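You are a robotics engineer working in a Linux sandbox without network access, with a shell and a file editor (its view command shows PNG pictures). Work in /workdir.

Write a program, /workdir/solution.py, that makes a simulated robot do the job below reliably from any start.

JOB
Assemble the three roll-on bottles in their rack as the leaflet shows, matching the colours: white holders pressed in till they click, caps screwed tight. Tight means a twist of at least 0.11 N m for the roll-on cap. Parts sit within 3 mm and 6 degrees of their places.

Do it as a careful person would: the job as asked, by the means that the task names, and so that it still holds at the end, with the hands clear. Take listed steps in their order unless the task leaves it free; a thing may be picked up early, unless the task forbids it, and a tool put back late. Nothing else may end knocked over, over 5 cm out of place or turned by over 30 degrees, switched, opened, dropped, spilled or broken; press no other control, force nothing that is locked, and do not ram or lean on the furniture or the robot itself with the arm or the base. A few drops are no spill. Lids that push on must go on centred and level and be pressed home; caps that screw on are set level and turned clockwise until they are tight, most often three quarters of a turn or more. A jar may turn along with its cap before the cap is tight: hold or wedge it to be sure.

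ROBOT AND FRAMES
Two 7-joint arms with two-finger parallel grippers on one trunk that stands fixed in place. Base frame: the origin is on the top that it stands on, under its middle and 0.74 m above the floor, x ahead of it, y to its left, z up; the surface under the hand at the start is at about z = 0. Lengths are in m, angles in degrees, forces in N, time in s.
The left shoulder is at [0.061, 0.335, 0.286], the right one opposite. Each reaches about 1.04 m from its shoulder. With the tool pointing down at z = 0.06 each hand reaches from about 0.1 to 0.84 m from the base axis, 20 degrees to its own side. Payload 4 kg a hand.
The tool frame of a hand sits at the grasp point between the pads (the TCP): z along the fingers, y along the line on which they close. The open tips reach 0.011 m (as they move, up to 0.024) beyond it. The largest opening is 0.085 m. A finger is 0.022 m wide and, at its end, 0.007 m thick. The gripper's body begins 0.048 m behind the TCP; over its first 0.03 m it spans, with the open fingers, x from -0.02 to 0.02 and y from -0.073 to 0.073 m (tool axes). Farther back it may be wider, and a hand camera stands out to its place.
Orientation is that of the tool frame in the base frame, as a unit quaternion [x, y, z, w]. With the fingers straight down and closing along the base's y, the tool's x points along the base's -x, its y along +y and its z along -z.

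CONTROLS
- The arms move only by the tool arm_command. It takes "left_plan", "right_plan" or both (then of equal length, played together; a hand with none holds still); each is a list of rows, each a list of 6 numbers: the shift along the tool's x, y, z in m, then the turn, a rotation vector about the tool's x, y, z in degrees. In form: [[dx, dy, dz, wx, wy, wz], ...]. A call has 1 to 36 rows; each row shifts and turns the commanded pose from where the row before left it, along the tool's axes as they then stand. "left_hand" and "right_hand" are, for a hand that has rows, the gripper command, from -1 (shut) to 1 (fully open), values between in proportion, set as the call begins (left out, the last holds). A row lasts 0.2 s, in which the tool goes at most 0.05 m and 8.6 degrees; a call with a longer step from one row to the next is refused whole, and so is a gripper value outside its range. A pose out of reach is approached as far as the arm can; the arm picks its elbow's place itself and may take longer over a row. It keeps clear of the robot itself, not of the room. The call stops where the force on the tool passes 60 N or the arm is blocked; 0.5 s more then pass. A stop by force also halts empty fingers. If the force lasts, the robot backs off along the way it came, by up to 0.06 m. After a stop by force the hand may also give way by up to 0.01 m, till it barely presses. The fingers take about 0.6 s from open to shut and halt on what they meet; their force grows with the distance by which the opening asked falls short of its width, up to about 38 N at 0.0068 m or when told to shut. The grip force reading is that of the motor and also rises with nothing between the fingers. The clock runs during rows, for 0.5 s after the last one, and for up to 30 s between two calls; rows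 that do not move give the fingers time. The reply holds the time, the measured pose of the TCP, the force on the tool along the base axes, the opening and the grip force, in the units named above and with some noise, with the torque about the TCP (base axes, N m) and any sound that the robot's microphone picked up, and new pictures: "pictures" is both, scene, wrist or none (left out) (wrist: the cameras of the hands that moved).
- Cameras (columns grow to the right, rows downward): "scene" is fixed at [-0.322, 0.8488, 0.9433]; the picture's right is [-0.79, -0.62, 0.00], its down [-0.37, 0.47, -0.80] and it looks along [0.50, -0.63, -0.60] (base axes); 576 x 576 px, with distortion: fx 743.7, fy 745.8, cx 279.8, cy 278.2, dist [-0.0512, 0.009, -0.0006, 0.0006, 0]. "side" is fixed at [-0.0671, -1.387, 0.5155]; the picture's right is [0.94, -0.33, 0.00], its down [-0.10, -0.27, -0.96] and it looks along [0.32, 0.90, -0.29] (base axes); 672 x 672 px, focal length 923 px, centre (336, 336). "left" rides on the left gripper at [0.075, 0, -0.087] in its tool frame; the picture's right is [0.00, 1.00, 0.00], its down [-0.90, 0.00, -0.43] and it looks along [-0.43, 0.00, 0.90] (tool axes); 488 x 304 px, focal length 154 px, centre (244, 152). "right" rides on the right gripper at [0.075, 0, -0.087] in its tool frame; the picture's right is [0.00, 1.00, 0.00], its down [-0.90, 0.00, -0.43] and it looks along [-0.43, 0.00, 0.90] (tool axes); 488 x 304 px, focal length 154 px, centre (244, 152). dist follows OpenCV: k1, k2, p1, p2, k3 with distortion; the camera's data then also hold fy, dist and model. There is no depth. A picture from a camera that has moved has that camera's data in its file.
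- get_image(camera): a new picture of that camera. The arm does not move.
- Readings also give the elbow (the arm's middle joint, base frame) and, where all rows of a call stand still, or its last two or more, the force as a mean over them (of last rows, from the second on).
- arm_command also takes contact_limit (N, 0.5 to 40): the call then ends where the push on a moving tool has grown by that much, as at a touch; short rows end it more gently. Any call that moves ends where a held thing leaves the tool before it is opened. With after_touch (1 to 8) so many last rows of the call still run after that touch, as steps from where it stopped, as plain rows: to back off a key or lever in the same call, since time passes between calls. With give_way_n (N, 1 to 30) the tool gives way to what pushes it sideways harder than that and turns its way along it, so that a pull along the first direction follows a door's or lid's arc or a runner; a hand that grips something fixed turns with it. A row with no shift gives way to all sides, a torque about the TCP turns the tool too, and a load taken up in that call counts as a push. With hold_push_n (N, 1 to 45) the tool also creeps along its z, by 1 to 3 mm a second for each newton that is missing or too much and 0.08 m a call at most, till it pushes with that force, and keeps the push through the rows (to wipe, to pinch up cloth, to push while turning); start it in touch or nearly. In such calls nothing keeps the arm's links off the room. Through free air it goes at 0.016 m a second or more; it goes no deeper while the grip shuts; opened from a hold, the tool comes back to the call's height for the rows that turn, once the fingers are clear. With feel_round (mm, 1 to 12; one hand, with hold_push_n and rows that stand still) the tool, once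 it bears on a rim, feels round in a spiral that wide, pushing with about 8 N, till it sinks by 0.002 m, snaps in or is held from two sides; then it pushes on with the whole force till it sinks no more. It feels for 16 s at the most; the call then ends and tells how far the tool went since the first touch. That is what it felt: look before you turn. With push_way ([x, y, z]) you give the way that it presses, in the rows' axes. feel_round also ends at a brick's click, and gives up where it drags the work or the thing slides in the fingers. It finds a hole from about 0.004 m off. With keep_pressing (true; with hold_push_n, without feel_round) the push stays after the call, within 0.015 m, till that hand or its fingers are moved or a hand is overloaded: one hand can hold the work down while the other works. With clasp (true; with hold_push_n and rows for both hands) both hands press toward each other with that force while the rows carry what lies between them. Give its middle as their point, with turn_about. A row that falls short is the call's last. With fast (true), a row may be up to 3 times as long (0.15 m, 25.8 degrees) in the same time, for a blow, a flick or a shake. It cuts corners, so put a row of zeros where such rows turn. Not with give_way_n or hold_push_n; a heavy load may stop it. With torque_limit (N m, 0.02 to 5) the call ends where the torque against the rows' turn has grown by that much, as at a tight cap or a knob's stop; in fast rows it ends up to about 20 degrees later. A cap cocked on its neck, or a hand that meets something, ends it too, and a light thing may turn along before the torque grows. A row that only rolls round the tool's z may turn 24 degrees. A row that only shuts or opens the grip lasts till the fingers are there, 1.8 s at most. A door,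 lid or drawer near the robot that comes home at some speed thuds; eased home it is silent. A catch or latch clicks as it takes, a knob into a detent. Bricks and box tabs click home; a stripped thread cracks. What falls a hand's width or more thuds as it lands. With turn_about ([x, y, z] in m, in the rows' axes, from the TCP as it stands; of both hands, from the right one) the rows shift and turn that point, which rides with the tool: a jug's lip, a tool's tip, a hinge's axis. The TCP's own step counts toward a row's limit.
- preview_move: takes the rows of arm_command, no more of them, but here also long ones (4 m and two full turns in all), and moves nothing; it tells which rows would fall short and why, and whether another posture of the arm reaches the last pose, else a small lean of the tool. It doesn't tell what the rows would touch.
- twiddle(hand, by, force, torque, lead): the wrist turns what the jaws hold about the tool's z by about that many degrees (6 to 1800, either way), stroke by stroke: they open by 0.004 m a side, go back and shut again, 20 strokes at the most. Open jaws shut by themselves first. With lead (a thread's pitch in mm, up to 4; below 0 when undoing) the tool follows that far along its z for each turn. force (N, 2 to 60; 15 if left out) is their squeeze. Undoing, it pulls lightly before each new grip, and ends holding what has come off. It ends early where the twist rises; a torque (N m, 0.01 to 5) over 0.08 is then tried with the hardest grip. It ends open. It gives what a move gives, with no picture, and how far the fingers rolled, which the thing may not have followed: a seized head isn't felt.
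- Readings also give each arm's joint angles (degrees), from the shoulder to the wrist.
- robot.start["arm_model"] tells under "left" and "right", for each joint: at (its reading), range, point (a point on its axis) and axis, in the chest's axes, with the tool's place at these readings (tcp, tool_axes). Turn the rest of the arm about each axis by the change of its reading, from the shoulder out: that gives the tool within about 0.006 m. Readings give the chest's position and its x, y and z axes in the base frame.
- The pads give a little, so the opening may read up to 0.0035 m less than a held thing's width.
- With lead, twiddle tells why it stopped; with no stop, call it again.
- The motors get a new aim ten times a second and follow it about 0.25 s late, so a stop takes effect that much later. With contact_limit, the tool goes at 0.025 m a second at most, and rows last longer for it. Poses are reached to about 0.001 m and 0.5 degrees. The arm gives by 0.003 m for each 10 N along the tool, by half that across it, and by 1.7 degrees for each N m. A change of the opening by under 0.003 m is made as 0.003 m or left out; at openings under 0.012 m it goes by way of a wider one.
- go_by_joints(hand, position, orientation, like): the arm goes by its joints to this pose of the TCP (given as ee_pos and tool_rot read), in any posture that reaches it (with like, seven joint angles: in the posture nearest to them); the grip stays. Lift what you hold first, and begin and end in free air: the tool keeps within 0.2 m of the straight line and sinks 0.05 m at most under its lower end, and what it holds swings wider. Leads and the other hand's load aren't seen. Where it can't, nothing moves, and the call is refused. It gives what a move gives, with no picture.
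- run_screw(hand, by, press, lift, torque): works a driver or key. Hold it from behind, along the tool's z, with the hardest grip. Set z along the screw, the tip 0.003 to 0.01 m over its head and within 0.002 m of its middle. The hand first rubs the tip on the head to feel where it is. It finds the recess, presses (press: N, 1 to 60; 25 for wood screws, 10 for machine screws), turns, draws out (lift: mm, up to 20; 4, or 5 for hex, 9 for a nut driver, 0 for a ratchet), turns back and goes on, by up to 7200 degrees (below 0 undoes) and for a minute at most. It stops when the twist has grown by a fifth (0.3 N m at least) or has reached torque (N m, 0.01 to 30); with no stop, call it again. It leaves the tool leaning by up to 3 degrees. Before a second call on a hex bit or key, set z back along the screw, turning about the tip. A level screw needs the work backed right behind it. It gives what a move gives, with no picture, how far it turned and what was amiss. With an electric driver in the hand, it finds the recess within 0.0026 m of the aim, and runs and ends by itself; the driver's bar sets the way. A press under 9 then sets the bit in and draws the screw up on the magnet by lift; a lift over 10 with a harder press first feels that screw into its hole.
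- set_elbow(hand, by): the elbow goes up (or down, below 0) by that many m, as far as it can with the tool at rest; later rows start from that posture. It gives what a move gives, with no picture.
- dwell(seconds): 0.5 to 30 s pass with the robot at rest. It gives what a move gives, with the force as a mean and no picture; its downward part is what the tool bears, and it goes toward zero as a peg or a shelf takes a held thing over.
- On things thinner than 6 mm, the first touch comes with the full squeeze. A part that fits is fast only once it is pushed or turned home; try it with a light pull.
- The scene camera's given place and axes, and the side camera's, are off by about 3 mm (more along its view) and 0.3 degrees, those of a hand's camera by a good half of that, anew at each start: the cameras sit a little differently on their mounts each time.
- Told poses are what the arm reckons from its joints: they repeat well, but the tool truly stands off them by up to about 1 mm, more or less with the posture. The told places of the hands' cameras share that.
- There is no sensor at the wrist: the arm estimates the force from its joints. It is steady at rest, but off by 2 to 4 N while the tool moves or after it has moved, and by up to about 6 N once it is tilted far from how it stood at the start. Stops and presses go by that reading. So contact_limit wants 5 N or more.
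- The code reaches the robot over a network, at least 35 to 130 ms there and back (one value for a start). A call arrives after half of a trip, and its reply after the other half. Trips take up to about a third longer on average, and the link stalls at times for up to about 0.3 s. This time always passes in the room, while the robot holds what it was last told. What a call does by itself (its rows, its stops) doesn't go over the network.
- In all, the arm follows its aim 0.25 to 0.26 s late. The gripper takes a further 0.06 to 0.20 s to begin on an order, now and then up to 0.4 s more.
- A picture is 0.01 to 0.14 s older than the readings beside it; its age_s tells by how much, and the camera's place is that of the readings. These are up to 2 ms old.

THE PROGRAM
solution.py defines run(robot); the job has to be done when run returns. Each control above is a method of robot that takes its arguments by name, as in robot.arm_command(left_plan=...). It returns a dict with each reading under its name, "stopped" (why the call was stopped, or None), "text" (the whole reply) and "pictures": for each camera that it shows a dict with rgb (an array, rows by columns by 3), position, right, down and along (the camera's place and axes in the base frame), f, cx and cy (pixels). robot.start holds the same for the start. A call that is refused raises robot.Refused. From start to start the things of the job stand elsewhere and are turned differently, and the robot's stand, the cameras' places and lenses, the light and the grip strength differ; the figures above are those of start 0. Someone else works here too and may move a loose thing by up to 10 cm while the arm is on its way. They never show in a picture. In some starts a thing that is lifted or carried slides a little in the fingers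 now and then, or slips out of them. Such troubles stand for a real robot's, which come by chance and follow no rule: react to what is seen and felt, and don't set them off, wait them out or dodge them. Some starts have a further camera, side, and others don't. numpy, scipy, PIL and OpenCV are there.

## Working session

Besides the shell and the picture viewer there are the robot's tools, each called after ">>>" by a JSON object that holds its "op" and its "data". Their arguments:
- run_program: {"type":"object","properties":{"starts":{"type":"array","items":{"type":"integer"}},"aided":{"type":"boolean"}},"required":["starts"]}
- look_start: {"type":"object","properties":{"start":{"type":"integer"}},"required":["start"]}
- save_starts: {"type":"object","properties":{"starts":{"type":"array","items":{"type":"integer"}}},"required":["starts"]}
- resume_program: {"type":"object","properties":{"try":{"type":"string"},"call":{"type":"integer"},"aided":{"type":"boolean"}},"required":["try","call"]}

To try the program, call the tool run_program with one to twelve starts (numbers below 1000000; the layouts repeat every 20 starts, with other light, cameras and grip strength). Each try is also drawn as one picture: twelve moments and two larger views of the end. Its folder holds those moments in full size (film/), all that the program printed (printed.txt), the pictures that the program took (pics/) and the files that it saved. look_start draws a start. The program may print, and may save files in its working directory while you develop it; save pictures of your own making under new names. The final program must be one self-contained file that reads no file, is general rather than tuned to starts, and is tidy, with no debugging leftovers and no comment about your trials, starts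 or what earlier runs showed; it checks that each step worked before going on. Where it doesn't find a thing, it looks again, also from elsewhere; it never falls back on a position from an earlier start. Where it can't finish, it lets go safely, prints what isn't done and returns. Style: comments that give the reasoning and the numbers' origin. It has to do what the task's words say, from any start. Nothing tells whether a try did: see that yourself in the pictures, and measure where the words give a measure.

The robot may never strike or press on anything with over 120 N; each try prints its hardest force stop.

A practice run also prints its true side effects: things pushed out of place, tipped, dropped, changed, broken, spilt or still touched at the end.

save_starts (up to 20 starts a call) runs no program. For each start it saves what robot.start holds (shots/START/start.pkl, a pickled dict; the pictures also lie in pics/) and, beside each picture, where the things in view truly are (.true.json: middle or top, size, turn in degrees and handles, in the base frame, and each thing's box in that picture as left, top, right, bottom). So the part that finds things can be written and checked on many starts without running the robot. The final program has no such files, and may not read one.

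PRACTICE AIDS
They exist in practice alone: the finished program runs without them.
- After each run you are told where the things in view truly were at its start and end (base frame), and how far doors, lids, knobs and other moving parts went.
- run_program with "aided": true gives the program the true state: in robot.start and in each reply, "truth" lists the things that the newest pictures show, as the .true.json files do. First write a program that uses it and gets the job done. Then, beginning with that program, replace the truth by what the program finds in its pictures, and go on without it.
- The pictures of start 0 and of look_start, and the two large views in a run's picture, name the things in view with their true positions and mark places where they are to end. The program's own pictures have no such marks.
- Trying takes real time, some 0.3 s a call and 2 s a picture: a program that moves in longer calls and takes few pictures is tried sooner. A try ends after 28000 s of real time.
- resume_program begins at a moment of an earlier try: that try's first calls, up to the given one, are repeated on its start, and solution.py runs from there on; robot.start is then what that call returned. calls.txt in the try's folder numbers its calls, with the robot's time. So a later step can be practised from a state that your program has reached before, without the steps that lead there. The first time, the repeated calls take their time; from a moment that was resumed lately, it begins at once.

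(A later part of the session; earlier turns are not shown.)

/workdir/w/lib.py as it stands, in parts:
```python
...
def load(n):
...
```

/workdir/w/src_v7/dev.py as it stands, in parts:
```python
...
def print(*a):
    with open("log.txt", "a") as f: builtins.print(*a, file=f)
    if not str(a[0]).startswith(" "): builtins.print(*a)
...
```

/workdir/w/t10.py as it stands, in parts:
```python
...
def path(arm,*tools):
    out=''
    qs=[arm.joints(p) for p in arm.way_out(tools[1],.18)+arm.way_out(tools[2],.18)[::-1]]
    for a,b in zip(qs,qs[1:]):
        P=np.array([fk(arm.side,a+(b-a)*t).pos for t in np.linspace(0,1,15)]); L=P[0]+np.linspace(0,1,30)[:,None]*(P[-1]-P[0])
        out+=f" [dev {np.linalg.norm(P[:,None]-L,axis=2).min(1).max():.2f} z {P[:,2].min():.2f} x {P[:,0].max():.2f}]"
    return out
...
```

```bash
cd /workdir && cat w/src/4_job.py
```

```text
# ---------------------------------------------------------------------------------- gripping

# How far above a part's foot the finger tips take it: a bottle clear of the rack's top, a holder
# by the upper 9 mm of its cup, a ball 3 mm under its middle, a cap by its upper 22 mm.
GRIP = {"bottle": 0.035, "holder": 0.011, "ball": 0.0052, "cap": 0.014}
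FINGER_WIDTH = 0.022
ROOM = 0.012  # by how much the fingers open wider than a part to go round it
LEANS = (0, 5, 8, 11, 14, 17, 20)  # near the shoulder the wrist has to lean away from it
# Between these leans lies a quarter turn of a part.  Beyond them the camera, on one side, and
# the fingers' links, on the other, come within 0.01 m of the ground.
TURNING_LEANS = (35, 20, 0, -20, -35, -55)
AIMS = (0, 90, -90)  # the tips that a fallen part is set down with

# The robot's own mast and the arms' feet.
ROBOT = [Block(0, 0, 0.11, radius=0.075), Block(-0.04, 0, 0.5, radius=0.04),
         Block(0.06, 0.33, 0.4, radius=0.06), Block(0.06, -0.33, 0.4, radius=0.06)]


def leaflet_zone(foot):
    """Steps round the right half of the table from `foot` on, where the leaflet leans back, 0.265 m high."""
    return [Block(foot + back + 0.15, -0.4, top, (0.3, 0.72)) for back, top in ((0, 0.09), (0.045, 0.18), (0.09, 0.27))]


def hindrance(arm, tool, opening, obstacles):
    """What it costs to bring the hand to a pose: the strain on the arm, and nearness to things."""
    gap = hand_gap(tool, opening, obstacles)
    return arm.strain(tool) + 800 * max(0.012 - gap, 0) + 6000 * max(0.001 - gap, 0)


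def hold_for(kind, lean):
    """An upright part's pose in the frame of a tool that takes it with this lean."""
    rot = tool_rot(0, lean).inv()
    # A leaning finger reaches lower with one corner: a ball goes near that, to spare its seat.
    aside = 0.006 if kind == "ball" and lean else 0.0
    dip = (FINGER_WIDTH / 2 - aside) * np.sin(np.radians(lean)) if kind == "ball" else 0.0
    return Pose(np.array([aside, 0, FINGER_TIP]) - rot.apply(UP * (GRIP[kind] + dip * 0.7)), rot)


def turning_hold(kind, lean, tips, share):
    """The hold for taking a part with this lean at the first of two tips and leaving it at the second.

    The finger tips go 4 mm past its axis at this share of its height, if their corners then stay
    2 mm off the ground.
    """
    ups = np.array([tipped(0, -tip).apply(UP) for tip in tips])
    lowest = [FINGER_WIDTH / 2 * abs(np.sin(np.radians(lean + tip - tips[0]))) + 0.002
              - resting_height(kind, tipped(0, tip)) for tip in tips]
    heights = np.maximum(lowest - ups[:, 2] * HEIGHT[kind] * (share - 0.5), -0.004)
    point = UP * HEIGHT[kind] * share + np.linalg.pinv(ups, rcond=0.3) @ heights
    rot = tool_rot(0, lean - tips[0])
    return Pose(point - rot.apply(UP * FINGER_TIP), rot).inv()


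def tool_for(held, foot, heading):
    """The tool's pose that stands the held part upright at `foot`."""
    return Pose(np.array(foot, float), turned(heading)) * held.inv()


def sides(thing):
    """The headings from which the fingers can take a part by its width."""
    if 10 < thing.pose.tilt < 170:
        return bearing(thing.pose.axis) + np.array([0, 180])
    return thing.pose.yaw + np.arange(0, 360, 90 if thing.kind == "bottle" else 15)


def lie_in_hand(view, part):
    """How far towards the camera's side the held part's top is; None if it isn't seen.

    One camera can't tell a slide along the fingers from one across them: both show in this.
    In the gripper's shadow, a holder may show only a quarter of its outline.
    """
    pads = view.tool * Pose(UP * (FINGER_TIP - 0.005), part.pose.rot)
    spread = [0.004, 0.0005, 0, 0, 0 if part.kind == "ball" else 6, 0]
    found = fit([view], view.tool * part.pose, outlines(part.kind, part.colour), spread, pads, reaches=(6, 3, 2, 2))
    top = (view.tool.inv() * found.pose)(UP * HEIGHT[part.kind])
    note("in hand", round((top - part.pose(UP * HEIGHT[part.kind]))[0] * 1000, 1), round(found.share, 2))
    return top[0] if found.share > 0.15 else None


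@dataclass
class Load:
    """A part in the fingers."""
    part: Thing  # with its pose in the tool's frame
    origin: Pose  # of the tool, where it took the part
    lie: float = None  # see lie_in_hand


# ---------------------------------------------------------------------------------- the job

CLEAR = 0.118  # a capped bottle in the rack is 0.102 high
TOUCH = 7  # N; the force reading is off by up to 4 N in motion
TIGHT = 0.16  # N m: the 0.11 asked for, and a margin for the reading
LEAD = 2.5  # mm that a cap sinks in a turn
TRIES, SEARCHES = 15, 3  # for one part, before it is given up
# Where the hand looks for parts (y to the arm's own side): over its tray, then all round that.
LOOKOUTS = ((0.35, 0.36), (0.27, 0.08), (0.45, 0.17), (0.27, 0.55), (0.48, 0.45), (0.24, -0.1))


def shade(kind, colour):
    """The colour of the part that belongs to the bottle of this colour."""
    return "white" if kind == "holder" else colour


class Job:
    def __init__(self, robot):
        self.robot = robot
        self.leaflet = leaflet_zone(0.46)  # just behind the right tray at its nearest, until that is seen
        self.left, self.right = Arm(robot, "left", self.leaflet), Arm(robot, "right", self.leaflet)
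        # Bottles and holders are on the left tray, balls and caps on the right one.
        self.kinds = {self.left: ("bottle", "holder"), self.right: ("ball", "cap")}
        self.to_do = [(kind, colour) for kind in HEIGHT for colour in HUES]
        self.rack = None
        self.tops = dict.fromkeys(HUES, RACK_TOP)  # how high each pocket is built up
        self.load = None
        self.last_place = None  # where the hand set down or lost the present part
        self.fallen = False  # whether parts may have fallen over
        self.misses = []  # the places and headings at which the fingers didn't get the present part

    # -- the rack

    def seat(self, colour, z):
        """The point at height z on the axis of that colour's pocket."""
        return self.rack([PITCH * (list(HUES).index(colour) - 1), POCKET_Y, z])

    def stacks(self, margin, but=None, higher=0.0):
        """Blocks round what stands in the rack's pockets."""
        return [Block(*self.seat(colour, 0)[:2], top + margin + higher, [WIDTH["bottle"]] * 2, self.rack.yaw, margin)
                for colour, top in self.tops.items() if top > RACK_TOP and colour != but]

    def rack_block(self):
        return Block(*self.rack.pos[:2], RACK_TOP - 0.001, RACK_SIZE, self.rack.yaw)

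    def obstacles(self, others=(), but=None):
        parts = [block_round(other.surface) for other in others]
        return ROBOT + self.leaflet + [self.rack_block()] + self.stacks(0, but) + parts

    def ground(self, point):
        """The heights that a part at this place may rest on, the likeliest first."""
        if (abs(self.rack.inv()(point)[:2]) < np.array(RACK_SIZE) / 2).all():
            return RACK_TOP, HOME["bottle"], 0.0
        return TRAY_FLOOR, 0.0

    def find_rack(self, arm):
        """Look for the rack from above; gives the picture that showed it."""
        for x, y, heading in ((0.23, 0.04, 0), (0.23, -0.06, -30 * arm.sign), (0.33, 0.12, 0), (0.18, 0.04, 40)):
            arm.travel(Pose(np.array([x, y, 0.28]), tool_rot(heading)), 0.2)
            view = arm.look()
            pose = spot_rack(view)
            if pose is not None:
                self.rack = pose
                found = fit([view], pose, outlines("rack", None), [0.005, 0.005, 0, 0, 0, 4], cover=self.stacks(0.005))
                if found.share > 0.6:
                    self.rack = found.pose
                    return view
        raise Trouble("the rack is not to be seen")

    def calibrate(self, arm):
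        """The camera sits up to 2 mm off its told place, and a pocket leaves 0.75 mm of play.

        Turned round the tool's axis, a wrong mount makes the rack seem to wander; the mount is
        the one for which it stands still.
        """
        for _ in range(3):
            views = [self.find_rack(arm)]
            for twist in (-120, -40, 40, 120):
                heading = bearing(self.rack.pos - arm.shoulder) + twist
                arm.travel(arm.raised(Pose(self.rack.pos + UP * 0.12, tool_rot(heading))), 0.12)
                views.append(arm.look())
            found = fit(views, self.rack, outlines("rack", None), [0.005, 0.005, 0, 0, 0, 4],
                        mount_spread=[0.002] * 3 + [0.25] * 3)
            note("calibration", found.pose.pos, found.pose.yaw, found.share, found.mount.pos, found.mount.rot.as_rotvec(degrees=True))
            if found.share > 0.9:
                self.rack, arm.mount = found.pose, found.mount
                return
        raise Trouble(f"the {arm.side} camera's pictures of the rack don't agree")

    def track_rack(self, view):
        """Correct the rack's pose from a close picture; false if it doesn't show the rack there."""
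        cover = self.stacks(0.004)
        if self.load:
            carried = view.tool(self.load.part.surface)
            cover.append(replace(block_round(carried, 0.004), bottom=carried[:, 2].min() - 0.004))
        found = fit([view], self.rack, outlines("rack", None), [0.003, 0.003, 0, 0, 0, 1.5], cover=cover)
        note("rack", (found.pose.pos - self.rack.pos) * 1000, round(wrap(found.pose.yaw - self.rack.yaw), 2), round(found.share, 2), found.matched.sum())
        good = found.share > 0.75 and found.matched.sum() > 80
        if good:
            self.rack = found.pose
        return good

    def look_over_rack(self, arm):
        """Measure the rack from straight above its patches, where nothing hides them."""
        for _ in range(3):
            rot = arm.aim.rot
            above = self.rack([0, PATCH_Y, 0.27]) + towards(heading_of(rot)) * 0.02
            pose = arm.raised(Pose(above - rot.apply(CAMERA), rot))
            if arm.strain(pose) < np.inf:
                arm.travel(pose, pose.pos[2])
                if self.track_rack(arm.look()):
                    return
            self.find_rack(arm)
        raise Trouble("the rack doesn't keep its place")

    def seat_heading(self, arm, held, kind, colour):
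        """What the best way to turn the hand over a seat costs, and its turn from the rack."""
        options, obstacles = [], self.obstacles(but=colour)
        # A bottle fits its pocket four ways.  The patches show best with the camera on their side.
        for turn in range(-180, 180, 90 if kind == "bottle" else 15):
            tool = tool_for(held, self.seat(colour, HOME[kind]), self.rack.yaw - 90 + turn)
            options.append(((turn / 90) ** 2 + hindrance(arm, tool, WIDTH[kind] + ROOM, obstacles), turn - 90))
        return min(options)

    def hover(self, arm, held, kind, colour):
        """Go over a seat and measure the rack; gives the tool's pose as a function of the height of the part's foot."""
        def tool_at(z):
            return tool_for(held, self.seat(colour, z), self.rack.yaw + turn)

        measured = False
        for _ in range(4):
            cost, turn = self.seat_heading(arm, held, kind, colour)
            if cost == np.inf:
                raise Trouble(f"the {colour} pocket is out of reach")
            arm.travel(tool_at(CLEAR), tool_at(CLEAR).pos[2])
            view = arm.look()
            if self.load:
                self.check_load(arm, view)
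            if self.track_rack(view) or measured:
                return tool_at
            before = self.rack
            self.look_over_rack(arm)
            measured = np.linalg.norm(self.rack.pos - before.pos) < 0.003
        raise Trouble("the rack doesn't keep its place")

    # -- finding parts

    def pictures(self, arm, poses):
        views = []
        for pose in poses:
            arm.travel(arm.raised(pose), CLEAR + FINGER_TIP, OPEN)
            views.append(arm.look())
        return views

    def views_round(self, arm, point):
        """Two pictures of a place from near by, from sides as far apart as arm and room allow."""
        obstacles, choices = self.obstacles(), []
        for twist in range(-170, 180, 20):
            heading = bearing(point - arm.shoulder) + twist
            pose = arm.raised(Pose(point * [1, 1, 0] + towards(heading) * 0.045 + UP * 0.15, tool_rot(heading)))
            choices.append((hindrance(arm, pose, OPEN, obstacles), twist, pose))
        cost, *poses = min(((first[0] + second[0] + max(140 - abs(wrap(first[1] - second[1])), 0) / 5,
                             first[2], second[2]) for first, second in combinations(choices, 2)),
                           key=lambda option: option[0])
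        note("round", round(cost, 1))
        if cost > 25:
            raise Trouble("there is no room to look from near by")
        return self.pictures(arm, poses)

    def loose_parts(self, arm, views):
        """The parts that the pictures show, but not in the rack or drawn in the leaflet."""
        # A cap could pass for a fallen bottle, unless it is sought as well.
        sorts = sorted({(kind, shade(kind, colour)) for kind, colour in self.to_do
                        if kind in self.kinds[arm] or self.fallen and kind == "cap"})
        things = identify(views, sorts, self.fallen, self.ground, [self.rack_block()] + self.stacks(0.003, higher=0.02))
        return [thing for thing in things if self.leaflet[0].gaps(thing.middle[None])[0] > -0.01]

    def examine(self, arm, point):
        """The parts round a place; only from near by does it show how they rest."""
        try:
            return [thing for thing in self.loose_parts(arm, self.views_round(arm, point)) if thing.score > SEEN]
        except (Trouble, self.robot.Refused) as trouble:
            print(f"Looking elsewhere: {trouble}.")
            return []

    def sightings(self, arm):
        """The parts that are seen from one place after the other, with a test of which are seen well."""
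        place, self.last_place = self.last_place, None
        if place is not None:
            yield self.examine(arm, place), lambda thing: apart(thing.middle, place) < 0.035
        for x, y in LOOKOUTS:
            poses = [Pose(np.array([x, (y + aside) * arm.sign, 0.27]), tool_rot(0)) for aside in (-0.08, 0.08)]
            things = self.loose_parts(arm, self.pictures(arm, poses))
            caps = [thing.middle[0] for thing in things if thing.kind == "cap"]
            if len(caps) == len(HUES) and not self.fallen:
                self.leaflet[:] = leaflet_zone(np.median(caps) + 0.095)  # it stands 0.1 m behind their row
            yield things, lambda thing: thing.score > 0.7 and not self.fallen

    def find(self, arm, kind, colour):
        """Gives a part of that kind and colour, and the others round it."""
        def wanted(things):
            return [thing for thing in things if (thing.kind, thing.colour) == (kind, colour)]

        for things, seen_well in self.sightings(arm):
            for thing in wanted(things):
< truncated lines 293-385 >
...g.kind], thing.pose * held.inv()
        over_top = UP * (thing.surface[:, 2].max() - tool(UP * FINGER_TIP)[2] + 0.008)
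        arm.travel(tool.shifted(over_top + UP * 0.018), CLEAR + FINGER_TIP, width + 0.02)
        self.misses.append((thing.middle, heading_of(tool.rot)))
        seen = refine([arm.look()], thing, cover=[self.rack_block()] + self.stacks(0.002))
        note("close", seen.pose.pos, (seen.middle - thing.middle) * 1000, round(wrap(seen.pose.yaw - thing.pose.yaw), 1), round(seen.score, 2))
        if seen.score < GLIMPSED:
            raise Trouble(f"the {thing} is not where it was")
        tool = seen.pose * held.inv()
        arm.move(tool.shifted(over_top), opening=width + ROOM)
        if arm.move(tool, contact_limit=TOUCH) and arm.pose.pos[2] > tool.pos[2] + 0.0025:
            raise Trouble(f"the fingers met something on the way to the {thing}")
        arm.grip(width - 0.008)
        if abs(arm.opening - width) > 0.004:
            raise Trouble(f"the fingers missed the {thing}")
        self.misses.pop()
        arm.holds_ball = thing.kind == "ball"
        # The fingers centre the part between them; the rest is as the tool really stands.
        self.load = Load(replace(thing, pose=Pose(arm.pose.inv()(seen.pose.pos) * [1, 0, 1], held.rot)), tool)

    def pick(self, arm, kind, colour):
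        """Take the part of that kind for that bottle, after standing it up if it has fallen over."""
        for _ in range(4):
            thing, others = self.find(arm, kind, shade(kind, colour))
            if thing.pose.tilt <= 10:
                break
            print(f"Standing up the fallen {thing}.")
            thing, held, pose = self.plan_turn(arm, thing, others, self.bare_places(arm))
            self.seize(arm, thing, held)
            self.set_down(arm, pose * self.load.part.pose.inv())
        else:
            raise Trouble(f"the {thing} doesn't stay upright")
        self.seize(arm, *self.plan_grip(arm, thing, colour, others))
        part = self.load.part
        if kind == "ball":  # it is upright however the hand leans
            lean = min(LEANS, key=lambda lean: lean + self.seat_heading(arm, hold_for(kind, lean), kind, colour)[0])
            part.pose = posed(kind, part.middle, hold_for(kind, lean).rot)
        self.load.lie = lie_in_hand(arm.look(), part)
        if self.load.lie is None:
            self.let_go(arm)
            raise Trouble(f"the {thing} doesn't sit right in the fingers")

    def holds_load(self, arm):
        return self.load is not None and arm.opening > WIDTH[self.load.part.kind] - 0.005

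    def check_load(self, arm, view):
        part = self.load.part
        if not self.holds_load(arm):
            raise Trouble(f"the {part} slipped out of the fingers")
        lie = lie_in_hand(view, part)
        # Two pictures of a part that kept its place differ by up to 1.5 mm, of a cap by up to 4.
        if lie is None or abs(lie - self.load.lie) > (0.005 if part.kind == "cap" else 0.0025):
            raise Trouble(f"the {part} slid in the fingers")

    def set_down(self, arm, tool):
        """Carry the load to just over that pose of the tool, lower it to a touch and let go."""
        arm.travel(tool.shifted(UP * 0.025), CLEAR + 0.06)
        arm.move(tool.shifted(UP * -0.008), contact_limit=TOUCH)
        self.last_place = arm.pose(self.load.part.middle)
        self.let_go(arm)

    def let_go(self, arm):
        arm.grip(min(arm.opening + 0.013, OPEN))
        self.load, arm.holds_ball = None, False

    def empty_hand(self, arm):
        """After a mishap, what is still in the hand goes back to where it came from; true if it did."""
        try:
            if self.holds_load(arm):
                self.set_down(arm, self.load.origin)
                return True
        except (Trouble, self.robot.Refused) as trouble:
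            print(f"Couldn't put the {self.load.part} back: {trouble}.")
            if self.holds_load(arm):
                arm.rise(-arm.aim.pos[2], contact_limit=TOUCH)
        if self.load:  # a move ends where its load leaves the fingers
            self.last_place = arm.pose(self.load.part.middle)
        self.let_go(arm)
        return False

    # -- putting parts in

    def lower(self, arm, tool_at, start, end):
        """Line up with the foot at `start`, then go down to a touch."""
        # Moves of under 1 mm are not made, so each correction goes with a step up or down.
        for above in (0.006, 0.003, 0, 0.003, 0):
            goal = tool_at(start + above)
            stopped = arm.move(goal, rest=1)
            if stopped:
                raise Trouble(f"the {arm.side} arm was stopped over the rack ({stopped})")
            if not above and apart(arm.pose.pos, goal.pos) < 0.0007:
                break
        note("lined up", (arm.pose.pos - tool_at(start).pos) * 1000)
        arm.move(tool_at(end), contact_limit=TOUCH)
        note("foot", arm.pose.pos[2] - tool_at(0).pos[2])
        if self.load and not self.holds_load(arm):
            raise Trouble(f"the {self.load.part} slipped out of the fingers")

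    def press(self, arm, force, **options):
        """Push straight down; true if that made something click."""
        arm.follow([], rest=8, hold_push_n=force, push_way=arm.pose.rot.inv().apply(-UP).tolist(), **options)
        note("pressed", force, arm.pose.pos[2], arm.heard)
        return "snap" in arm.heard

    def feel_way_in(self, arm, inside):
        """If the load has caught on a rim, feel round until the tool is lower than that pose."""
        for reach in (3, 4):
            if arm.pose.pos[2] > inside.pos[2]:
                self.press(arm, 6, feel_round=reach)
        if arm.pose.pos[2] > inside.pos[2]:
            raise Trouble(f"the {self.load.part} caught on a rim")

    def put_bottle(self, arm, tool_at):
        self.lower(arm, tool_at, RACK_TOP + 0.004, HOME["bottle"] - 0.004)
        self.feel_way_in(arm, tool_at(HOME["bottle"] + 0.008))
        self.let_go(arm)

    def put_holder(self, arm, tool_at):
        """A holder clicks at 15 to 28 N; from 30 N on it may slide in the fingers."""
        arm.heard = ""
        self.lower(arm, tool_at, HOME["bottle"] + HEIGHT["bottle"] + 0.004, HOME["holder"] - 0.002)
        clicked = any(self.press(arm, force) for force in (15, 22, 30)) or self.press(arm, 36, feel_round=4)
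        self.let_go(arm)
        if not clicked:
            raise Trouble("the holder didn't click")

    def press_holder_home(self, arm, tool_at):
        """Press on a holder that stands in the neck, with fingers that are narrower than its rim."""
        arm.grip(0.013)
        home = HOME["holder"] + HEIGHT["holder"] - GRIP["holder"]
        arm.heard = ""
        self.lower(arm, tool_at, home + 0.014, home - 0.002)
        if not any(self.press(arm, force) or arm.pose.pos[2] < tool_at(home + 0.002).pos[2] for force in (20, 32, 45)):
            raise Trouble("the holder doesn't go home")

    def put_ball(self, arm, tool_at):
        """The finger tips stop 1 mm over the holder's rim, and the ball drops the last 5 mm."""
        tips = tool_at(0)([[side * FINGER_WIDTH / 2, 0, FINGER_TIP] for side in (-1, 1)])[:, 2].min()
        end = HOME["holder"] + HEIGHT["holder"] + 0.001 - tips
        self.lower(arm, tool_at, end + 0.008, end)
        self.let_go(arm)

    def put_cap(self, arm, tool_at):
        """A cap meets the thread 4 mm over its home.  From 1 mm aside it catches on the holder's rim."""
        self.lower(arm, tool_at, 0.096, HOME["cap"] - 0.002)
        self.feel_way_in(arm, tool_at(HOME["cap"] + 0.009))
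        cap, self.load = self.load.part, None  # on the thread, it would lift the bottle with it
        if cap.pose.tilt > 178:
            arm.turn(30, 7, hold_push_n=4)
            self.screw(arm)
        else:  # a leaning hand can't turn it about its axis
            self.let_go(arm)
            self.finish(arm, "cap", cap.colour)

    def screw_cap_home(self, arm, tool_at):
        """Take hold of a cap that stands on its bottle."""
        arm.grip(WIDTH["cap"] + 0.014)
        arm.move(tool_at(HOME["cap"] + 0.005), contact_limit=TOUCH)
        arm.grip(0)
        arm.turn(30, 7, hold_push_n=4, torque_limit=0.3)
        self.screw(arm)

    def finish(self, arm, kind, colour):
        """Bring home a holder or cap that stands on its bottle, with a hand that gets over it upright."""
        action = {"holder": self.press_holder_home, "cap": self.screw_cap_home}.get(kind)
        held = hold_for(kind, 0)
        if not action:
            return
        if self.seat_heading(arm, held, kind, colour)[0] < np.inf:
            action(arm, self.hover(arm, held, kind, colour))
            return
        other = self.left if arm is self.right else self.right
        arm.go_home()
        try:
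            action(other, self.hover(other, held, kind, colour))
        finally:
            self.let_go(other)
            other.go_home()

    def screw(self, arm):
        """A cap takes about one and a half turns.  The square pocket keeps the bottle from turning."""
        for again in range(6):
            reply = arm.take(self.robot.twiddle(hand=arm.side, by=720, torque=TIGHT, lead=LEAD))
            # A stop that comes early is believed only when it comes again.
            if self.twist_borne(arm) > TIGHT and (again or reply["fingers rolled"] > 400):
                return
        raise Trouble("the cap doesn't get tight")

    def twist_borne(self, arm):
        """Twist the cap in small steps, so as not to turn the rack, which gives at 0.5 N m.

        The torque reading shifts by 0.1 N m with each move but is steady at rest, so the twist is
        taken as its drop when the fingers open.
        """
        arm.grip(0)
        free = arm.reading("torque")[2]
        for _ in range(10):
            arm.turn(1.25, 5, rest=3)
            if arm.reading("torque")[2] > free + 0.25:
                break
        loaded = arm.reading("torque")[2]
        self.let_go(arm)
        note("twist", loaded - arm.reading("torque")[2])
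        return loaded - arm.reading("torque")[2]

    # -- checking

    def height_at_seat(self, views, kind, colour):
        """By how much the pictures show a part at its seat to stand proud; None if it isn't there.

        A part that is there shows 0.5 and more of its outline, an empty seat mostly under 0.4.
        """
        shape = outlines(kind, shade(kind, colour), seated=True)
        fits = [fit(views, Pose(self.seat(colour, HOME[kind] + proud), self.rack.rot), shape,
                    [0.0007, 0.0007, 0.002, 0, 0, 1.5 if kind == "bottle" else 0],
                    cover=self.stacks(0.004, but=colour), reaches=(3, 2, 2)) for proud in (0, 0.006, 0.012)]
        best = max(fits, key=lambda found: found.share)
        note("at seat", kind, [(((f.pose.pos - self.seat(colour, HOME[kind])) * 1000).round(1).tolist(), round(f.share, 2), int(f.visible.sum())) for f in fits])
        there = best.share > 0.45 and not looks_empty(views[0], kind, best.pose)
        return best.pose.pos[2] - HOME[kind] if there else None

    def inspect(self, arm, kind, colour):
        """Like height_at_seat, from two sides: that tells a height to 1 mm, one picture only to 3."""
        views = self.views_round(arm, self.seat(colour, 0))
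        if not any(self.track_rack(view) for view in views):
            self.look_over_rack(arm)
        return self.height_at_seat(views, kind, colour)

    def stands_proud(self, arm, kind, colour):
        """The same for a part that was just put in; one picture does if it shows the part low enough."""
        proud = None
        if apart(arm.pose.pos, self.seat(colour, 0)) < 0.03:
            arm.rise(max(CLEAR + FINGER_TIP - arm.aim.pos[2], 0), rest=2)
            view = arm.look()
            self.track_rack(view)
            proud = self.height_at_seat([view], kind, colour)
        if proud is None or proud > 0.002:
            proud = self.inspect(arm, kind, colour)
        return proud

    # -- the whole

    def assemble(self, arm, kind, colour):
        """Put one part in, and see that it is home."""
        put = {"bottle": self.put_bottle, "holder": self.put_holder, "ball": self.put_ball, "cap": self.put_cap}[kind]
        self.misses, self.last_place = [], None
        searches, maybe_in = 0, False
        for _ in range(TRIES):
            note("=====", kind, colour)
            try:
                if maybe_in and self.inspect(arm, kind, colour) is not None:
                    self.finish(arm, kind, colour)
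                    limit = 0.006  # touch tells the height better than the pictures do
                else:
                    maybe_in = False
                    self.pick(arm, kind, colour)
                    maybe_in = True
                    put(arm, self.hover(arm, self.load.part.pose, kind, colour))
                    limit = 0.003
                proud = self.stands_proud(arm, kind, colour)
                if proud is None or proud > limit:
                    raise Trouble(f"the pictures don't show the {shade(kind, colour)} {kind} at home")
                self.tops[colour] = HOME[kind] + HEIGHT[kind]
                self.to_do.remove((kind, colour))
                return
            except (Trouble, self.robot.Refused) as trouble:
                print(f"Mishap: {trouble}.")
                note(arm.look() and "")
                self.fallen = True
                maybe_in &= not self.empty_hand(arm)
                searches += isinstance(trouble, Lost)
                if searches == SEARCHES:
                    return

    def do(self):
        self.right.go_home(height=0.36)
        self.left.go_home(height=0.36)
        self.calibrate(self.right)
        self.right.go_home()
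        self.calibrate(self.left)
        for arm, kinds in self.kinds.items():
            self.fallen = False
            for kind, colour in product(kinds, HUES):
                # A part can go in only if those under it are in.
                if next(step for step in self.to_do if step[1] == colour) == (kind, colour):
                    self.assemble(arm, kind, colour)
            arm.go_home()

    def withdraw(self):
        """After a stop: the hands put back what they hold, let go and get clear."""
        for arm, kinds in self.kinds.items():
            try:
                if self.load and self.load.part.kind in kinds:
                    self.empty_hand(arm)
                arm.grip(min(arm.opening + ROOM, OPEN))
                arm.go_home()
            except (Trouble, self.robot.Refused) as trouble:
                print(f"The {arm.side} arm stays where it is: {trouble}.")


def run(robot):
    job = Job(robot)
    try:
        job.do()
    except Exception as trouble:  # whatever it is, the hands must end empty and clear
        print(f"Stopping: {trouble}.")
        job.withdraw()
    for kind, colour in job.to_do:
        print(f"Not done: the {kind} for the {colour} pocket.")
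```

```bash
cd /workdir && sed -n 1,6p runs/038_start112/calls.txt | cut -c1-220; echo; grep -n -i "twiddle\|get_image" runs/038_start112/calls.txt | cut -c1-110 | tail -60; ls runs/038_start112/pics | grep png | tail -50 | tr '\n' ' '; cat runs/038_start112/pics/$(ls runs/038_start112/pics | grep json | tail -1) | head -c 900
```

```text
1 0.8 s arm_command
2 6.4 s go_by_joints
3 7.6 s arm_command
4 8.8 s arm_command
5 15.1 s go_by_joints
6 16.2 s arm_command

131:131 238.4 s get_image
135:135 244.6 s get_image
144:144 256.4 s get_image
148:148 261.8 s get_image
151:151 265.6 s get_image
154:154 271.1 s get_image
157:157 279.2 s get_image
160:160 285.1 s get_image
164:164 289.6 s get_image
168:168 296.5 s get_image
177:177 308.8 s get_image
181:181 314.4 s get_image
184:184 318.0 s get_image
187:187 323.1 s get_image
190:190 331.1 s get_image
193:193 337.1 s get_image
197:197 341.4 s get_image
201:201 347.3 s get_image
211:211 361.8 s get_image
217:217 374.2 s get_image
220:220 377.8 s get_image
223:223 382.5 s get_image
227:227 386.8 s get_image
236:236 405.9 s get_image
243:243 412.9 s get_image
246:246 416.1 s get_image
249:249 424.5 s get_image
252:252 430.3 s get_image
255:255 434.1 s get_image
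258:258 440.4 s get_image
262:262 445.0 s get_image
269:269 461.6 s get_image
276:276 468.3 s get_image
279:279 473.2 s get_image
282:282 476.8 s get_image
285:285 481.7 s get_image
289:289 486.2 s get_image
298:298 506.6 s get_image
305:305 513.7 s get_image
308:308 518.8 s get_image
311:311 522.4 s get_image
314:314 527.1 s get_image
318:318 531.5 s get_image
322:322 537.0 s get_image
328:328 596.2 s twiddle
335:335 604.9 s get_image
338:338 609.4 s get_image
341:341 613.1 s get_image
344:344 617.2 s get_image
348:348 621.9 s get_image
352:352 628.3 s get_image
359:359 696.5 s twiddle
366:366 705.0 s get_image
369:369 713.1 s get_image
372:372 716.9 s get_image
375:375 720.7 s get_image
379:379 725.5 s get_image
383:383 732.8 s get_image
389:389 792.3 s twiddle
397:397 802.5 s get_image
191_left.png 195_left.png 200_left.png 209_left.png 214_left.png 217_left.png 220_left.png 224_left.png 227_left.png 231_left.png 236_left.png 246_left.png 253_right.png 256_right.png 259_right.png 263_right.png 273_right.png 281_right.png 284_right.png 287_right.png 290_right.png 294_right.png 297_right.png 301_right.png 309_right.png 316_right.png 319_right.png 322_right.png 325_right.png 330_right.png 339_right.png 347_right.png 350_right.png 353_right.png 356_right.png 360_right.png 364_right.png 379_right.png 382_right.png 385_right.png 388_right.png 392_right.png 397_right.png 412_right.png 415_right.png 418_right.png 421_right.png 425_right.png 429_right.png 445_right.png {"position": [0.2275, 0.1939, 0.2288], "right": [0.6993, -0.7147, -0.0097], "down": [-0.6402, -0.6322, 0.4364], "along": [-0.318, -0.299, -0.8996], "f": 154.0, "cx": 244.0, "cy": 152.0, "age_s": 0.04}
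```

```bash
cd /workdir && cat > w/ballcheck.py <<'E'
import glob, json, os, sys, numpy as np, cv2
rows=[]
for s in sys.argv[1:]:
    d=f'runs/038_start{s}/pics'
    fs=sorted(glob.glob(d+'/*_right.png'))
    P=[np.array(json.load(open(f[:-4]+'.json'))['position']) for f in fs]
    print(s,[(os.path.basename(f)[:3],p.round(2).tolist()) for f,p in zip(fs,P)][5:])
E
python3 w/ballcheck.py 111 112 116
```

```text
111 [('028', [0.15, 0.09, 0.21]), ('285', [0.42, -0.28, 0.36]), ('288', [0.43, -0.44, 0.36]), ('291', [0.34, -0.38, 0.14]), ('295', [0.34, -0.38, 0.1]), ('305', [0.28, 0.05, 0.24]), ('312', [0.28, 0.05, 0.23]), ('315', [0.42, -0.28, 0.36]), ('319', [0.42, -0.44, 0.36]), ('322', [0.32, -0.17, 0.15]), ('326', [0.32, -0.17, 0.11]), ('333', [0.28, 0.12, 0.24]), ('343', [0.28, 0.12, 0.23]), ('346', [0.43, -0.28, 0.36]), ('349', [0.42, -0.44, 0.36]), ('352', [0.34, -0.26, 0.14]), ('356', [0.34, -0.26, 0.1]), ('366', [0.28, 0.18, 0.24]), ('373', [0.28, 0.18, 0.23]), ('376', [0.43, -0.28, 0.36]), ('379', [0.42, -0.44, 0.36]), ('383', [0.44, -0.19, 0.18]), ('387', [0.44, -0.19, 0.13]), ('391', [0.28, 0.05, 0.24]), ('407', [0.28, 0.04, 0.23]), ('410', [0.42, -0.28, 0.36]), ('413', [0.42, -0.44, 0.36]), ('416', [0.44, -0.27, 0.18]), ('420', [0.44, -0.27, 0.13]), ('424', [0.28, 0.14, 0.24]), ('438', [0.28, 0.13, 0.23]), ('441', [0.42, -0.28, 0.36]), ('444', [0.43, -0.44, 0.36]), ('447', [0.44, -0.36, 0.18]), ('451', [0.44, -0.36, 0.13]), ('455', [0.28, 0.2, 0.24]), ('470', [0.23, 0.24, 0.23])]
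112 [('028', [0.13, 0.07, 0.21]), ('253', [0.42, -0.28, 0.36]), ('256', [0.42, -0.44, 0.36]), ('259', [0.33, -0.41, 0.13]), ('263', [0.32, -0.41, 0.1]), ('273', [0.29, 0.05, 0.24]), ('281', [0.29, 0.04, 0.23]), ('284', [0.34, 0.01, 0.24]), ('287', [0.14, 0.1, 0.24]), ('290', [0.42, -0.28, 0.36]), ('294', [0.42, -0.44, 0.36]), ('297', [0.32, -0.2, 0.14]), ('301', [0.31, -0.2, 0.11]), ('309', [0.25, 0.12, 0.24]), ('316', [0.25, 0.12, 0.23]), ('319', [0.42, -0.28, 0.36]), ('322', [0.42, -0.44, 0.36]), ('325', [0.33, -0.31, 0.13]), ('330', [0.33, -0.31, 0.1]), ('339', [0.23, 0.18, 0.24]), ('347', [0.23, 0.18, 0.23]), ('350', [0.42, -0.28, 0.36]), ('353', [0.42, -0.44, 0.36]), ('356', [0.43, -0.23, 0.18]), ('360', [0.43, -0.23, 0.13]), ('364', [0.29, 0.05, 0.24]), ('379', [0.29, 0.05, 0.23]), ('382', [0.42, -0.28, 0.36]), ('385', [0.43, -0.44, 0.36]), ('388', [0.43, -0.3, 0.18]), ('392', [0.43, -0.3, 0.13]), ('397', [0.24, 0.14, 0.24]), ('412', [0.22, 0.0, 0.23]), ('415', [0.42, -0.28, 0.36]), ('418', [0.42, -0.44, 0.36]), ('421', [0.42, -0.41, 0.18]), ('425', [0.42, -0.41, 0.13]), ('429', [0.22, 0.2, 0.24]), ('445', [0.23, 0.19, 0.23])]
116 [('028', [0.12, -0.06, 0.21]), ('253', [0.43, -0.28, 0.36]), ('256', [0.43, -0.44, 0.36]), ('259', [0.35, -0.57, 0.16]), ('263', [0.35, -0.57, 0.12]), ('275', [0.08, 0.01, 0.23]), ('283', [0.07, 0.01, 0.23]), ('286', [0.43, -0.28, 0.36]), ('289', [0.43, -0.44, 0.36]), ('292', [0.36, -0.39, 0.15]), ('297', [0.36, -0.39, 0.11]), ('304', [0.14, -0.01, 0.23]), ('312', [0.14, -0.01, 0.23]), ('315', [0.43, -0.28, 0.36]), ('318', [0.43, -0.44, 0.36]), ('321', [0.36, -0.48, 0.16]), ('325', [0.36, -0.48, 0.12]), ('335', [0.32, -0.13, 0.24]), ('340', [0.2, -0.09, 0.27]), ('344', [0.32, -0.13, 0.23]), ('352', [0.32, -0.13, 0.23]), ('355', [0.43, -0.28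, 0.36]), ('358', [0.43, -0.44, 0.36]), ('361', [0.48, -0.39, 0.18]), ('366', [0.43, -0.28, 0.36]), ('370', [0.43, -0.44, 0.36]), ('373', [0.37, -0.51, 0.24]), ('376', [0.41, -0.28, 0.24]), ('379', [0.42, -0.41, 0.18]), ('384', [0.42, -0.41, 0.13]), ('388', [0.08, 0.01, 0.24]), ('392', [0.16, -0.07, 0.27]), ('395', [0.08, 0.01, 0.24]), ('410', [0.21, 0.03, 0.23]), ('413', [0.43, -0.28, 0.36]), ('416', [0.43, -0.44, 0.36]), ('419', [0.42, -0.56, 0.24]), ('423', [0.48, -0.34, 0.24]), ('426', [0.48, -0.46, 0.18]), ('430', [0.48, -0.46, 0.13]), ('434', [0.14, -0.01, 0.24]), ('449', [0.27, -0.02, 0.23]), ('452', [0.43, -0.28, 0.36]), ('455', [0.43, -0.44, 0.36]), ('458', [0.4, -0.63, 0.24]), ('461', [0.5, -0.43, 0.24]), ('465', [0.48, -0.55, 0.18]), ('469', [0.48, -0.55, 0.13]), ('473', [0.32, -0.13, 0.24]), ('477', [0.2, -0.09, 0.27]), ('480', [0.32, -0.13, 0.24]), ('494', [0.31, -0.13, 0.23])]
```

```bash
cd /workdir && cat > w/ballcheck.py <<'E'
import numpy as np, cv2
sel={111:(373,391,455),112:(347,364,429),116:(352,395,480)}
rows=[]
for s,ns in sel.items():
    r=[]
    for n in ns:
        im=cv2.imread(f'runs/038_start{s}/pics/{n:03d}_right.png')
        im=cv2.resize(im[50:230,124:364],None,fx=2.4,fy=2.4,interpolation=cv2.INTER_CUBIC)
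        cv2.putText(im,f'{s}/{n}',(6,24),0,0.8,(0,0,255),2)
        r.append(im)
    rows.append(np.hstack(r))
cv2.imwrite('w/ballcheck.png',np.vstack(rows))
E
python3 w/ballcheck.py
```

```text
(no output)
```

View /workdir/w/ballcheck.png

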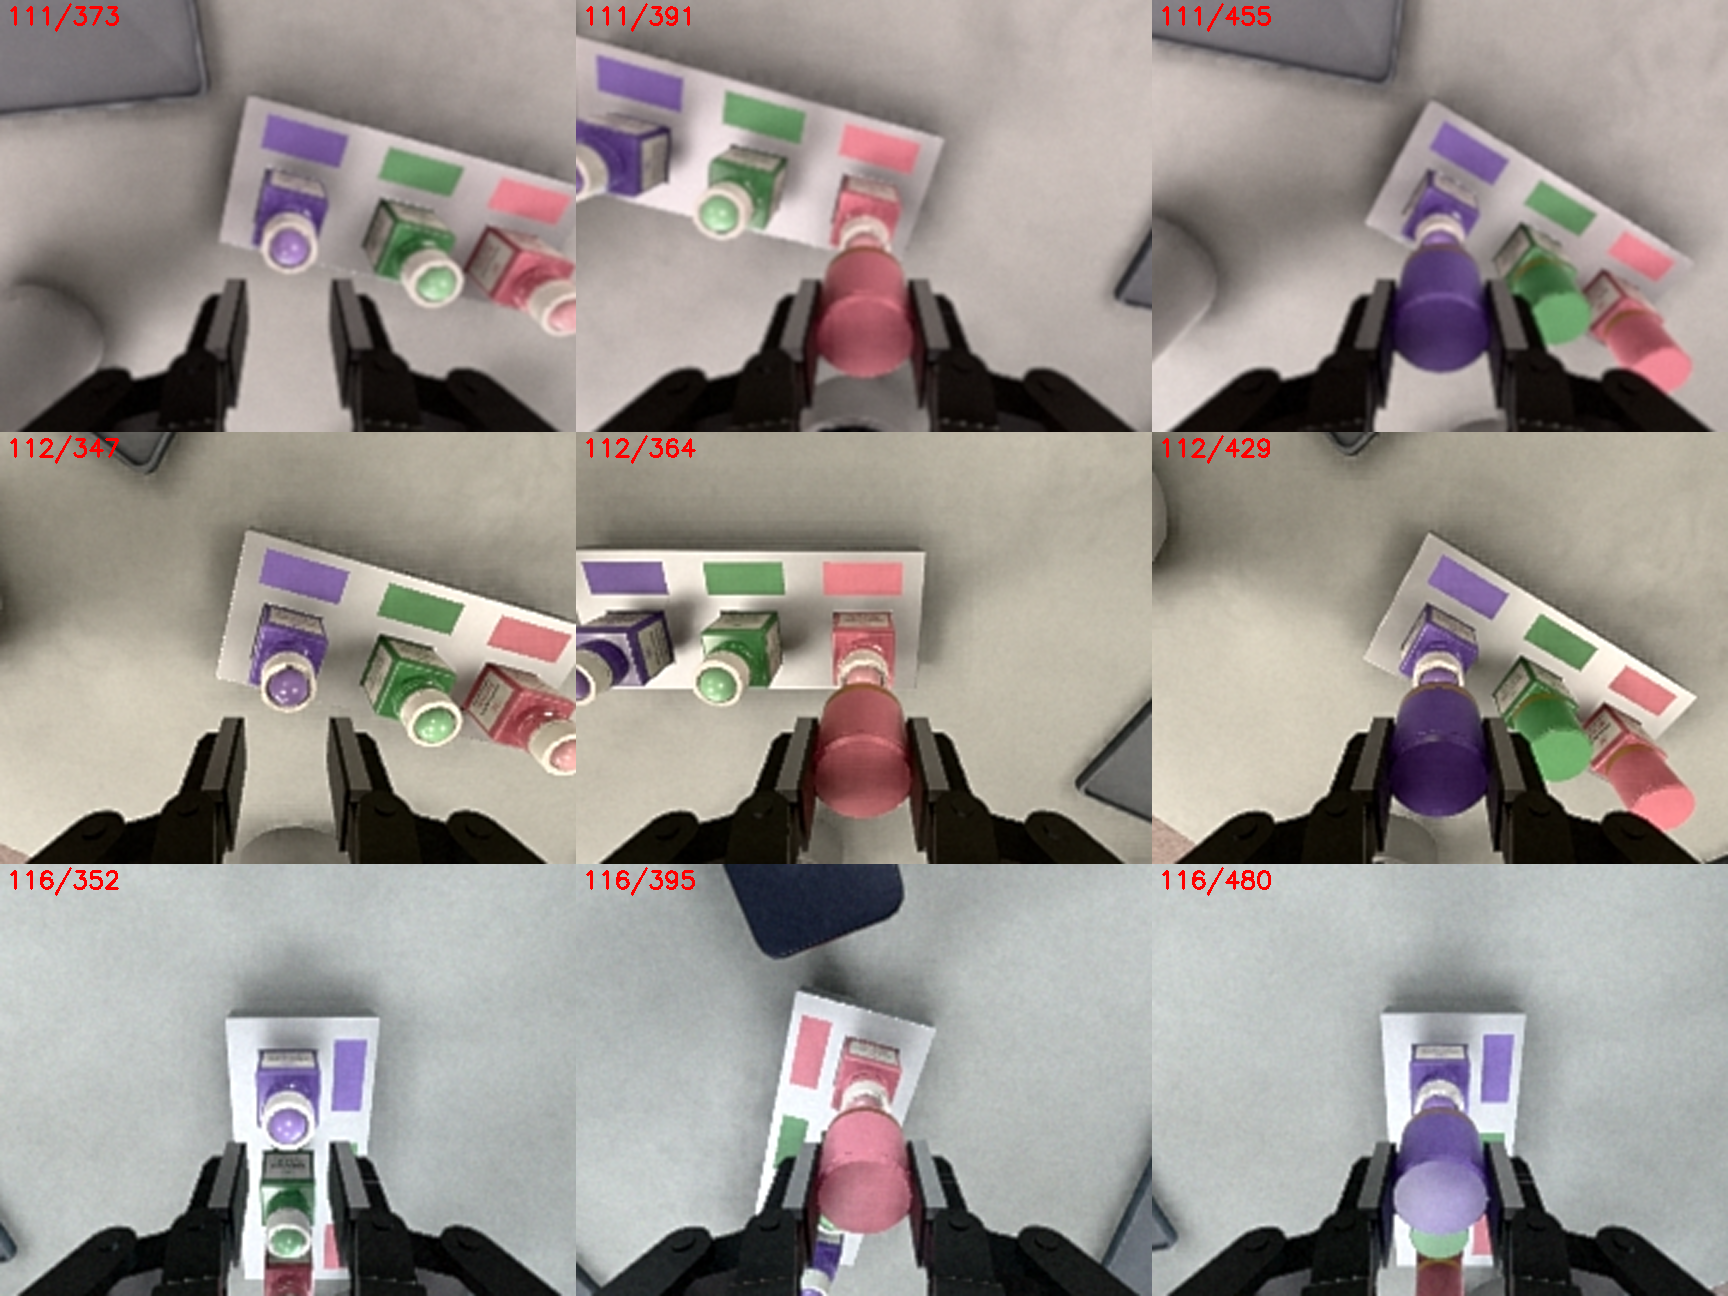

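```bash
cd /workdir && python3 - <<'E'
import numpy as np, cv2
r=[]
for n in (283,312,392):
    im=cv2.imread(f'runs/038_start116/pics/{n:03d}_right.png')
    im=cv2.resize(im[70:250,124:364],None,fx=2.2,fy=2.2,interpolation=cv2.INTER_CUBIC)
    cv2.putText(im,f'116/{n}',(6,24),0,0.8,(0,0,255),2); r.append(im)
cv2.imwrite('w/ballcheck2.png',np.hstack(r))
E
python3 -m py_compile solution.py && echo compiled; grep -n -i "open(\|pickle\|truth\|note(\|imwrite\|start [0-9]\|trial\|earlier run\|debug" solution.py; for s in 107 110 111 112 113 114 115 116 117 118 119; do echo "== $s $(md5sum < runs/038_start$s/solution.py | cut -c1-8)"; cat runs/038_start$s/printed.txt; done; sed -n 1,30p solution.py
```

```text
compiled
== 107 c84c67e5
Mishap: the violet bottle slid in the fingers.
Mishap: the violet cap is not where it was.
== 110 c84c67e5
== 111 c84c67e5
Mishap: the white holder is not where it was.
== 112 c84c67e5
== 113 c84c67e5
== 114 c84c67e5
Mishap: the white holder is not where it was.
== 115 c84c67e5
== 116 c84c67e5
Mishap: the pink cap is not where it was.
== 117 c84c67e5
== 118 c84c67e5
Mishap: the pink bottle slid in the fingers.
Mishap: the violet bottle slid in the fingers.
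Mishap: the violet bottle slid in the fingers.
Mishap: the right arm didn't get there (stopped in row 3 (right hand): the held thing left the tool; the commanded pose is now the measured one).
Looking elsewhere: there is no room to look from near by.
Looking elsewhere: there is no room to look from near by.
Looking elsewhere: there is no room to look from near by.
Looking elsewhere: there is no room to look from near by.
Looking elsewhere: there is no room to look from near by.
Mishap: no pink ball is to be seen.
Looking elsewhere: there is no room to look from near by.
Looking elsewhere: there is no room to look from near by.
Looking elsewhere: there is no room to look from near by.
Looking elsewhere: there is no room to look from near by.
Mishap: no pink ball is to be seen.
Looking elsewhere: there is no room to look from near by.
Looking elsewhere: there is no room to look from near by.
Looking elsewhere: there is no room to look from near by.
Looking elsewhere: there is no room to look from near by.
Mishap: no pink ball is to be seen.
Mishap: the violet cap is not where it was.
Not done: the ball for the pink pocket.
Not done: the cap for the pink pocket.
== 119 c84c67e5
"""Assemble the three roll-on bottles in their rack.

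The leaflet's steps are done in its order: bottles into the pockets of their colour, white
holders pressed into the necks, balls into the holders, caps screwed on.  Everything is found
with the hand cameras, by fitting the outlines of the parts' known shapes to the pictures.

Lengths are in m and angles in degrees.  The parts' sizes were measured in close-up pictures.
"""
from dataclasses import dataclass, replace
from functools import cache
from itertools import combinations, pairwise, product

import cv2
import numpy as np
from scipy.ndimage import map_coordinates
from scipy.optimize import least_squares
from scipy.spatial.transform import Rotation as Rot

UP = np.array([0.0, 0.0, 1.0])
HUES = {"pink": 352, "green": 122, "violet": 262}  # in the order of the rack's patches
GOLD = 38

# Heights above the table.
TRAY_FLOOR = 0.005
RACK_TOP = 0.030

# The rack, in its own frame: x along the row of pockets, each with its colour patch beside it.
RACK_SIZE = (0.200, 0.084)
PITCH = 0.066
POCKET_Y = 0.008
```

View /workdir/w/ballcheck2.png

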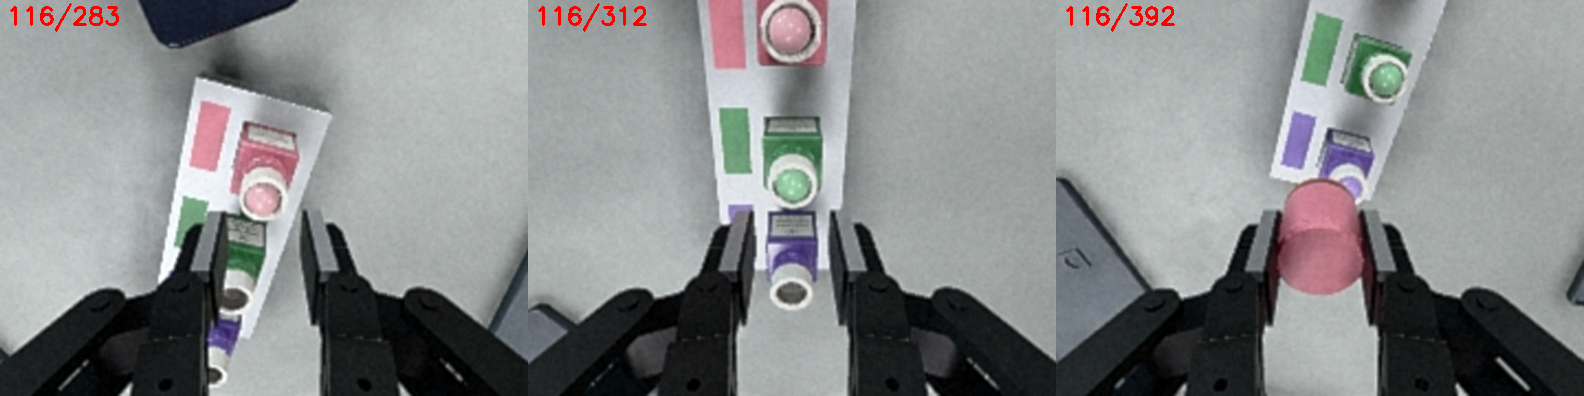

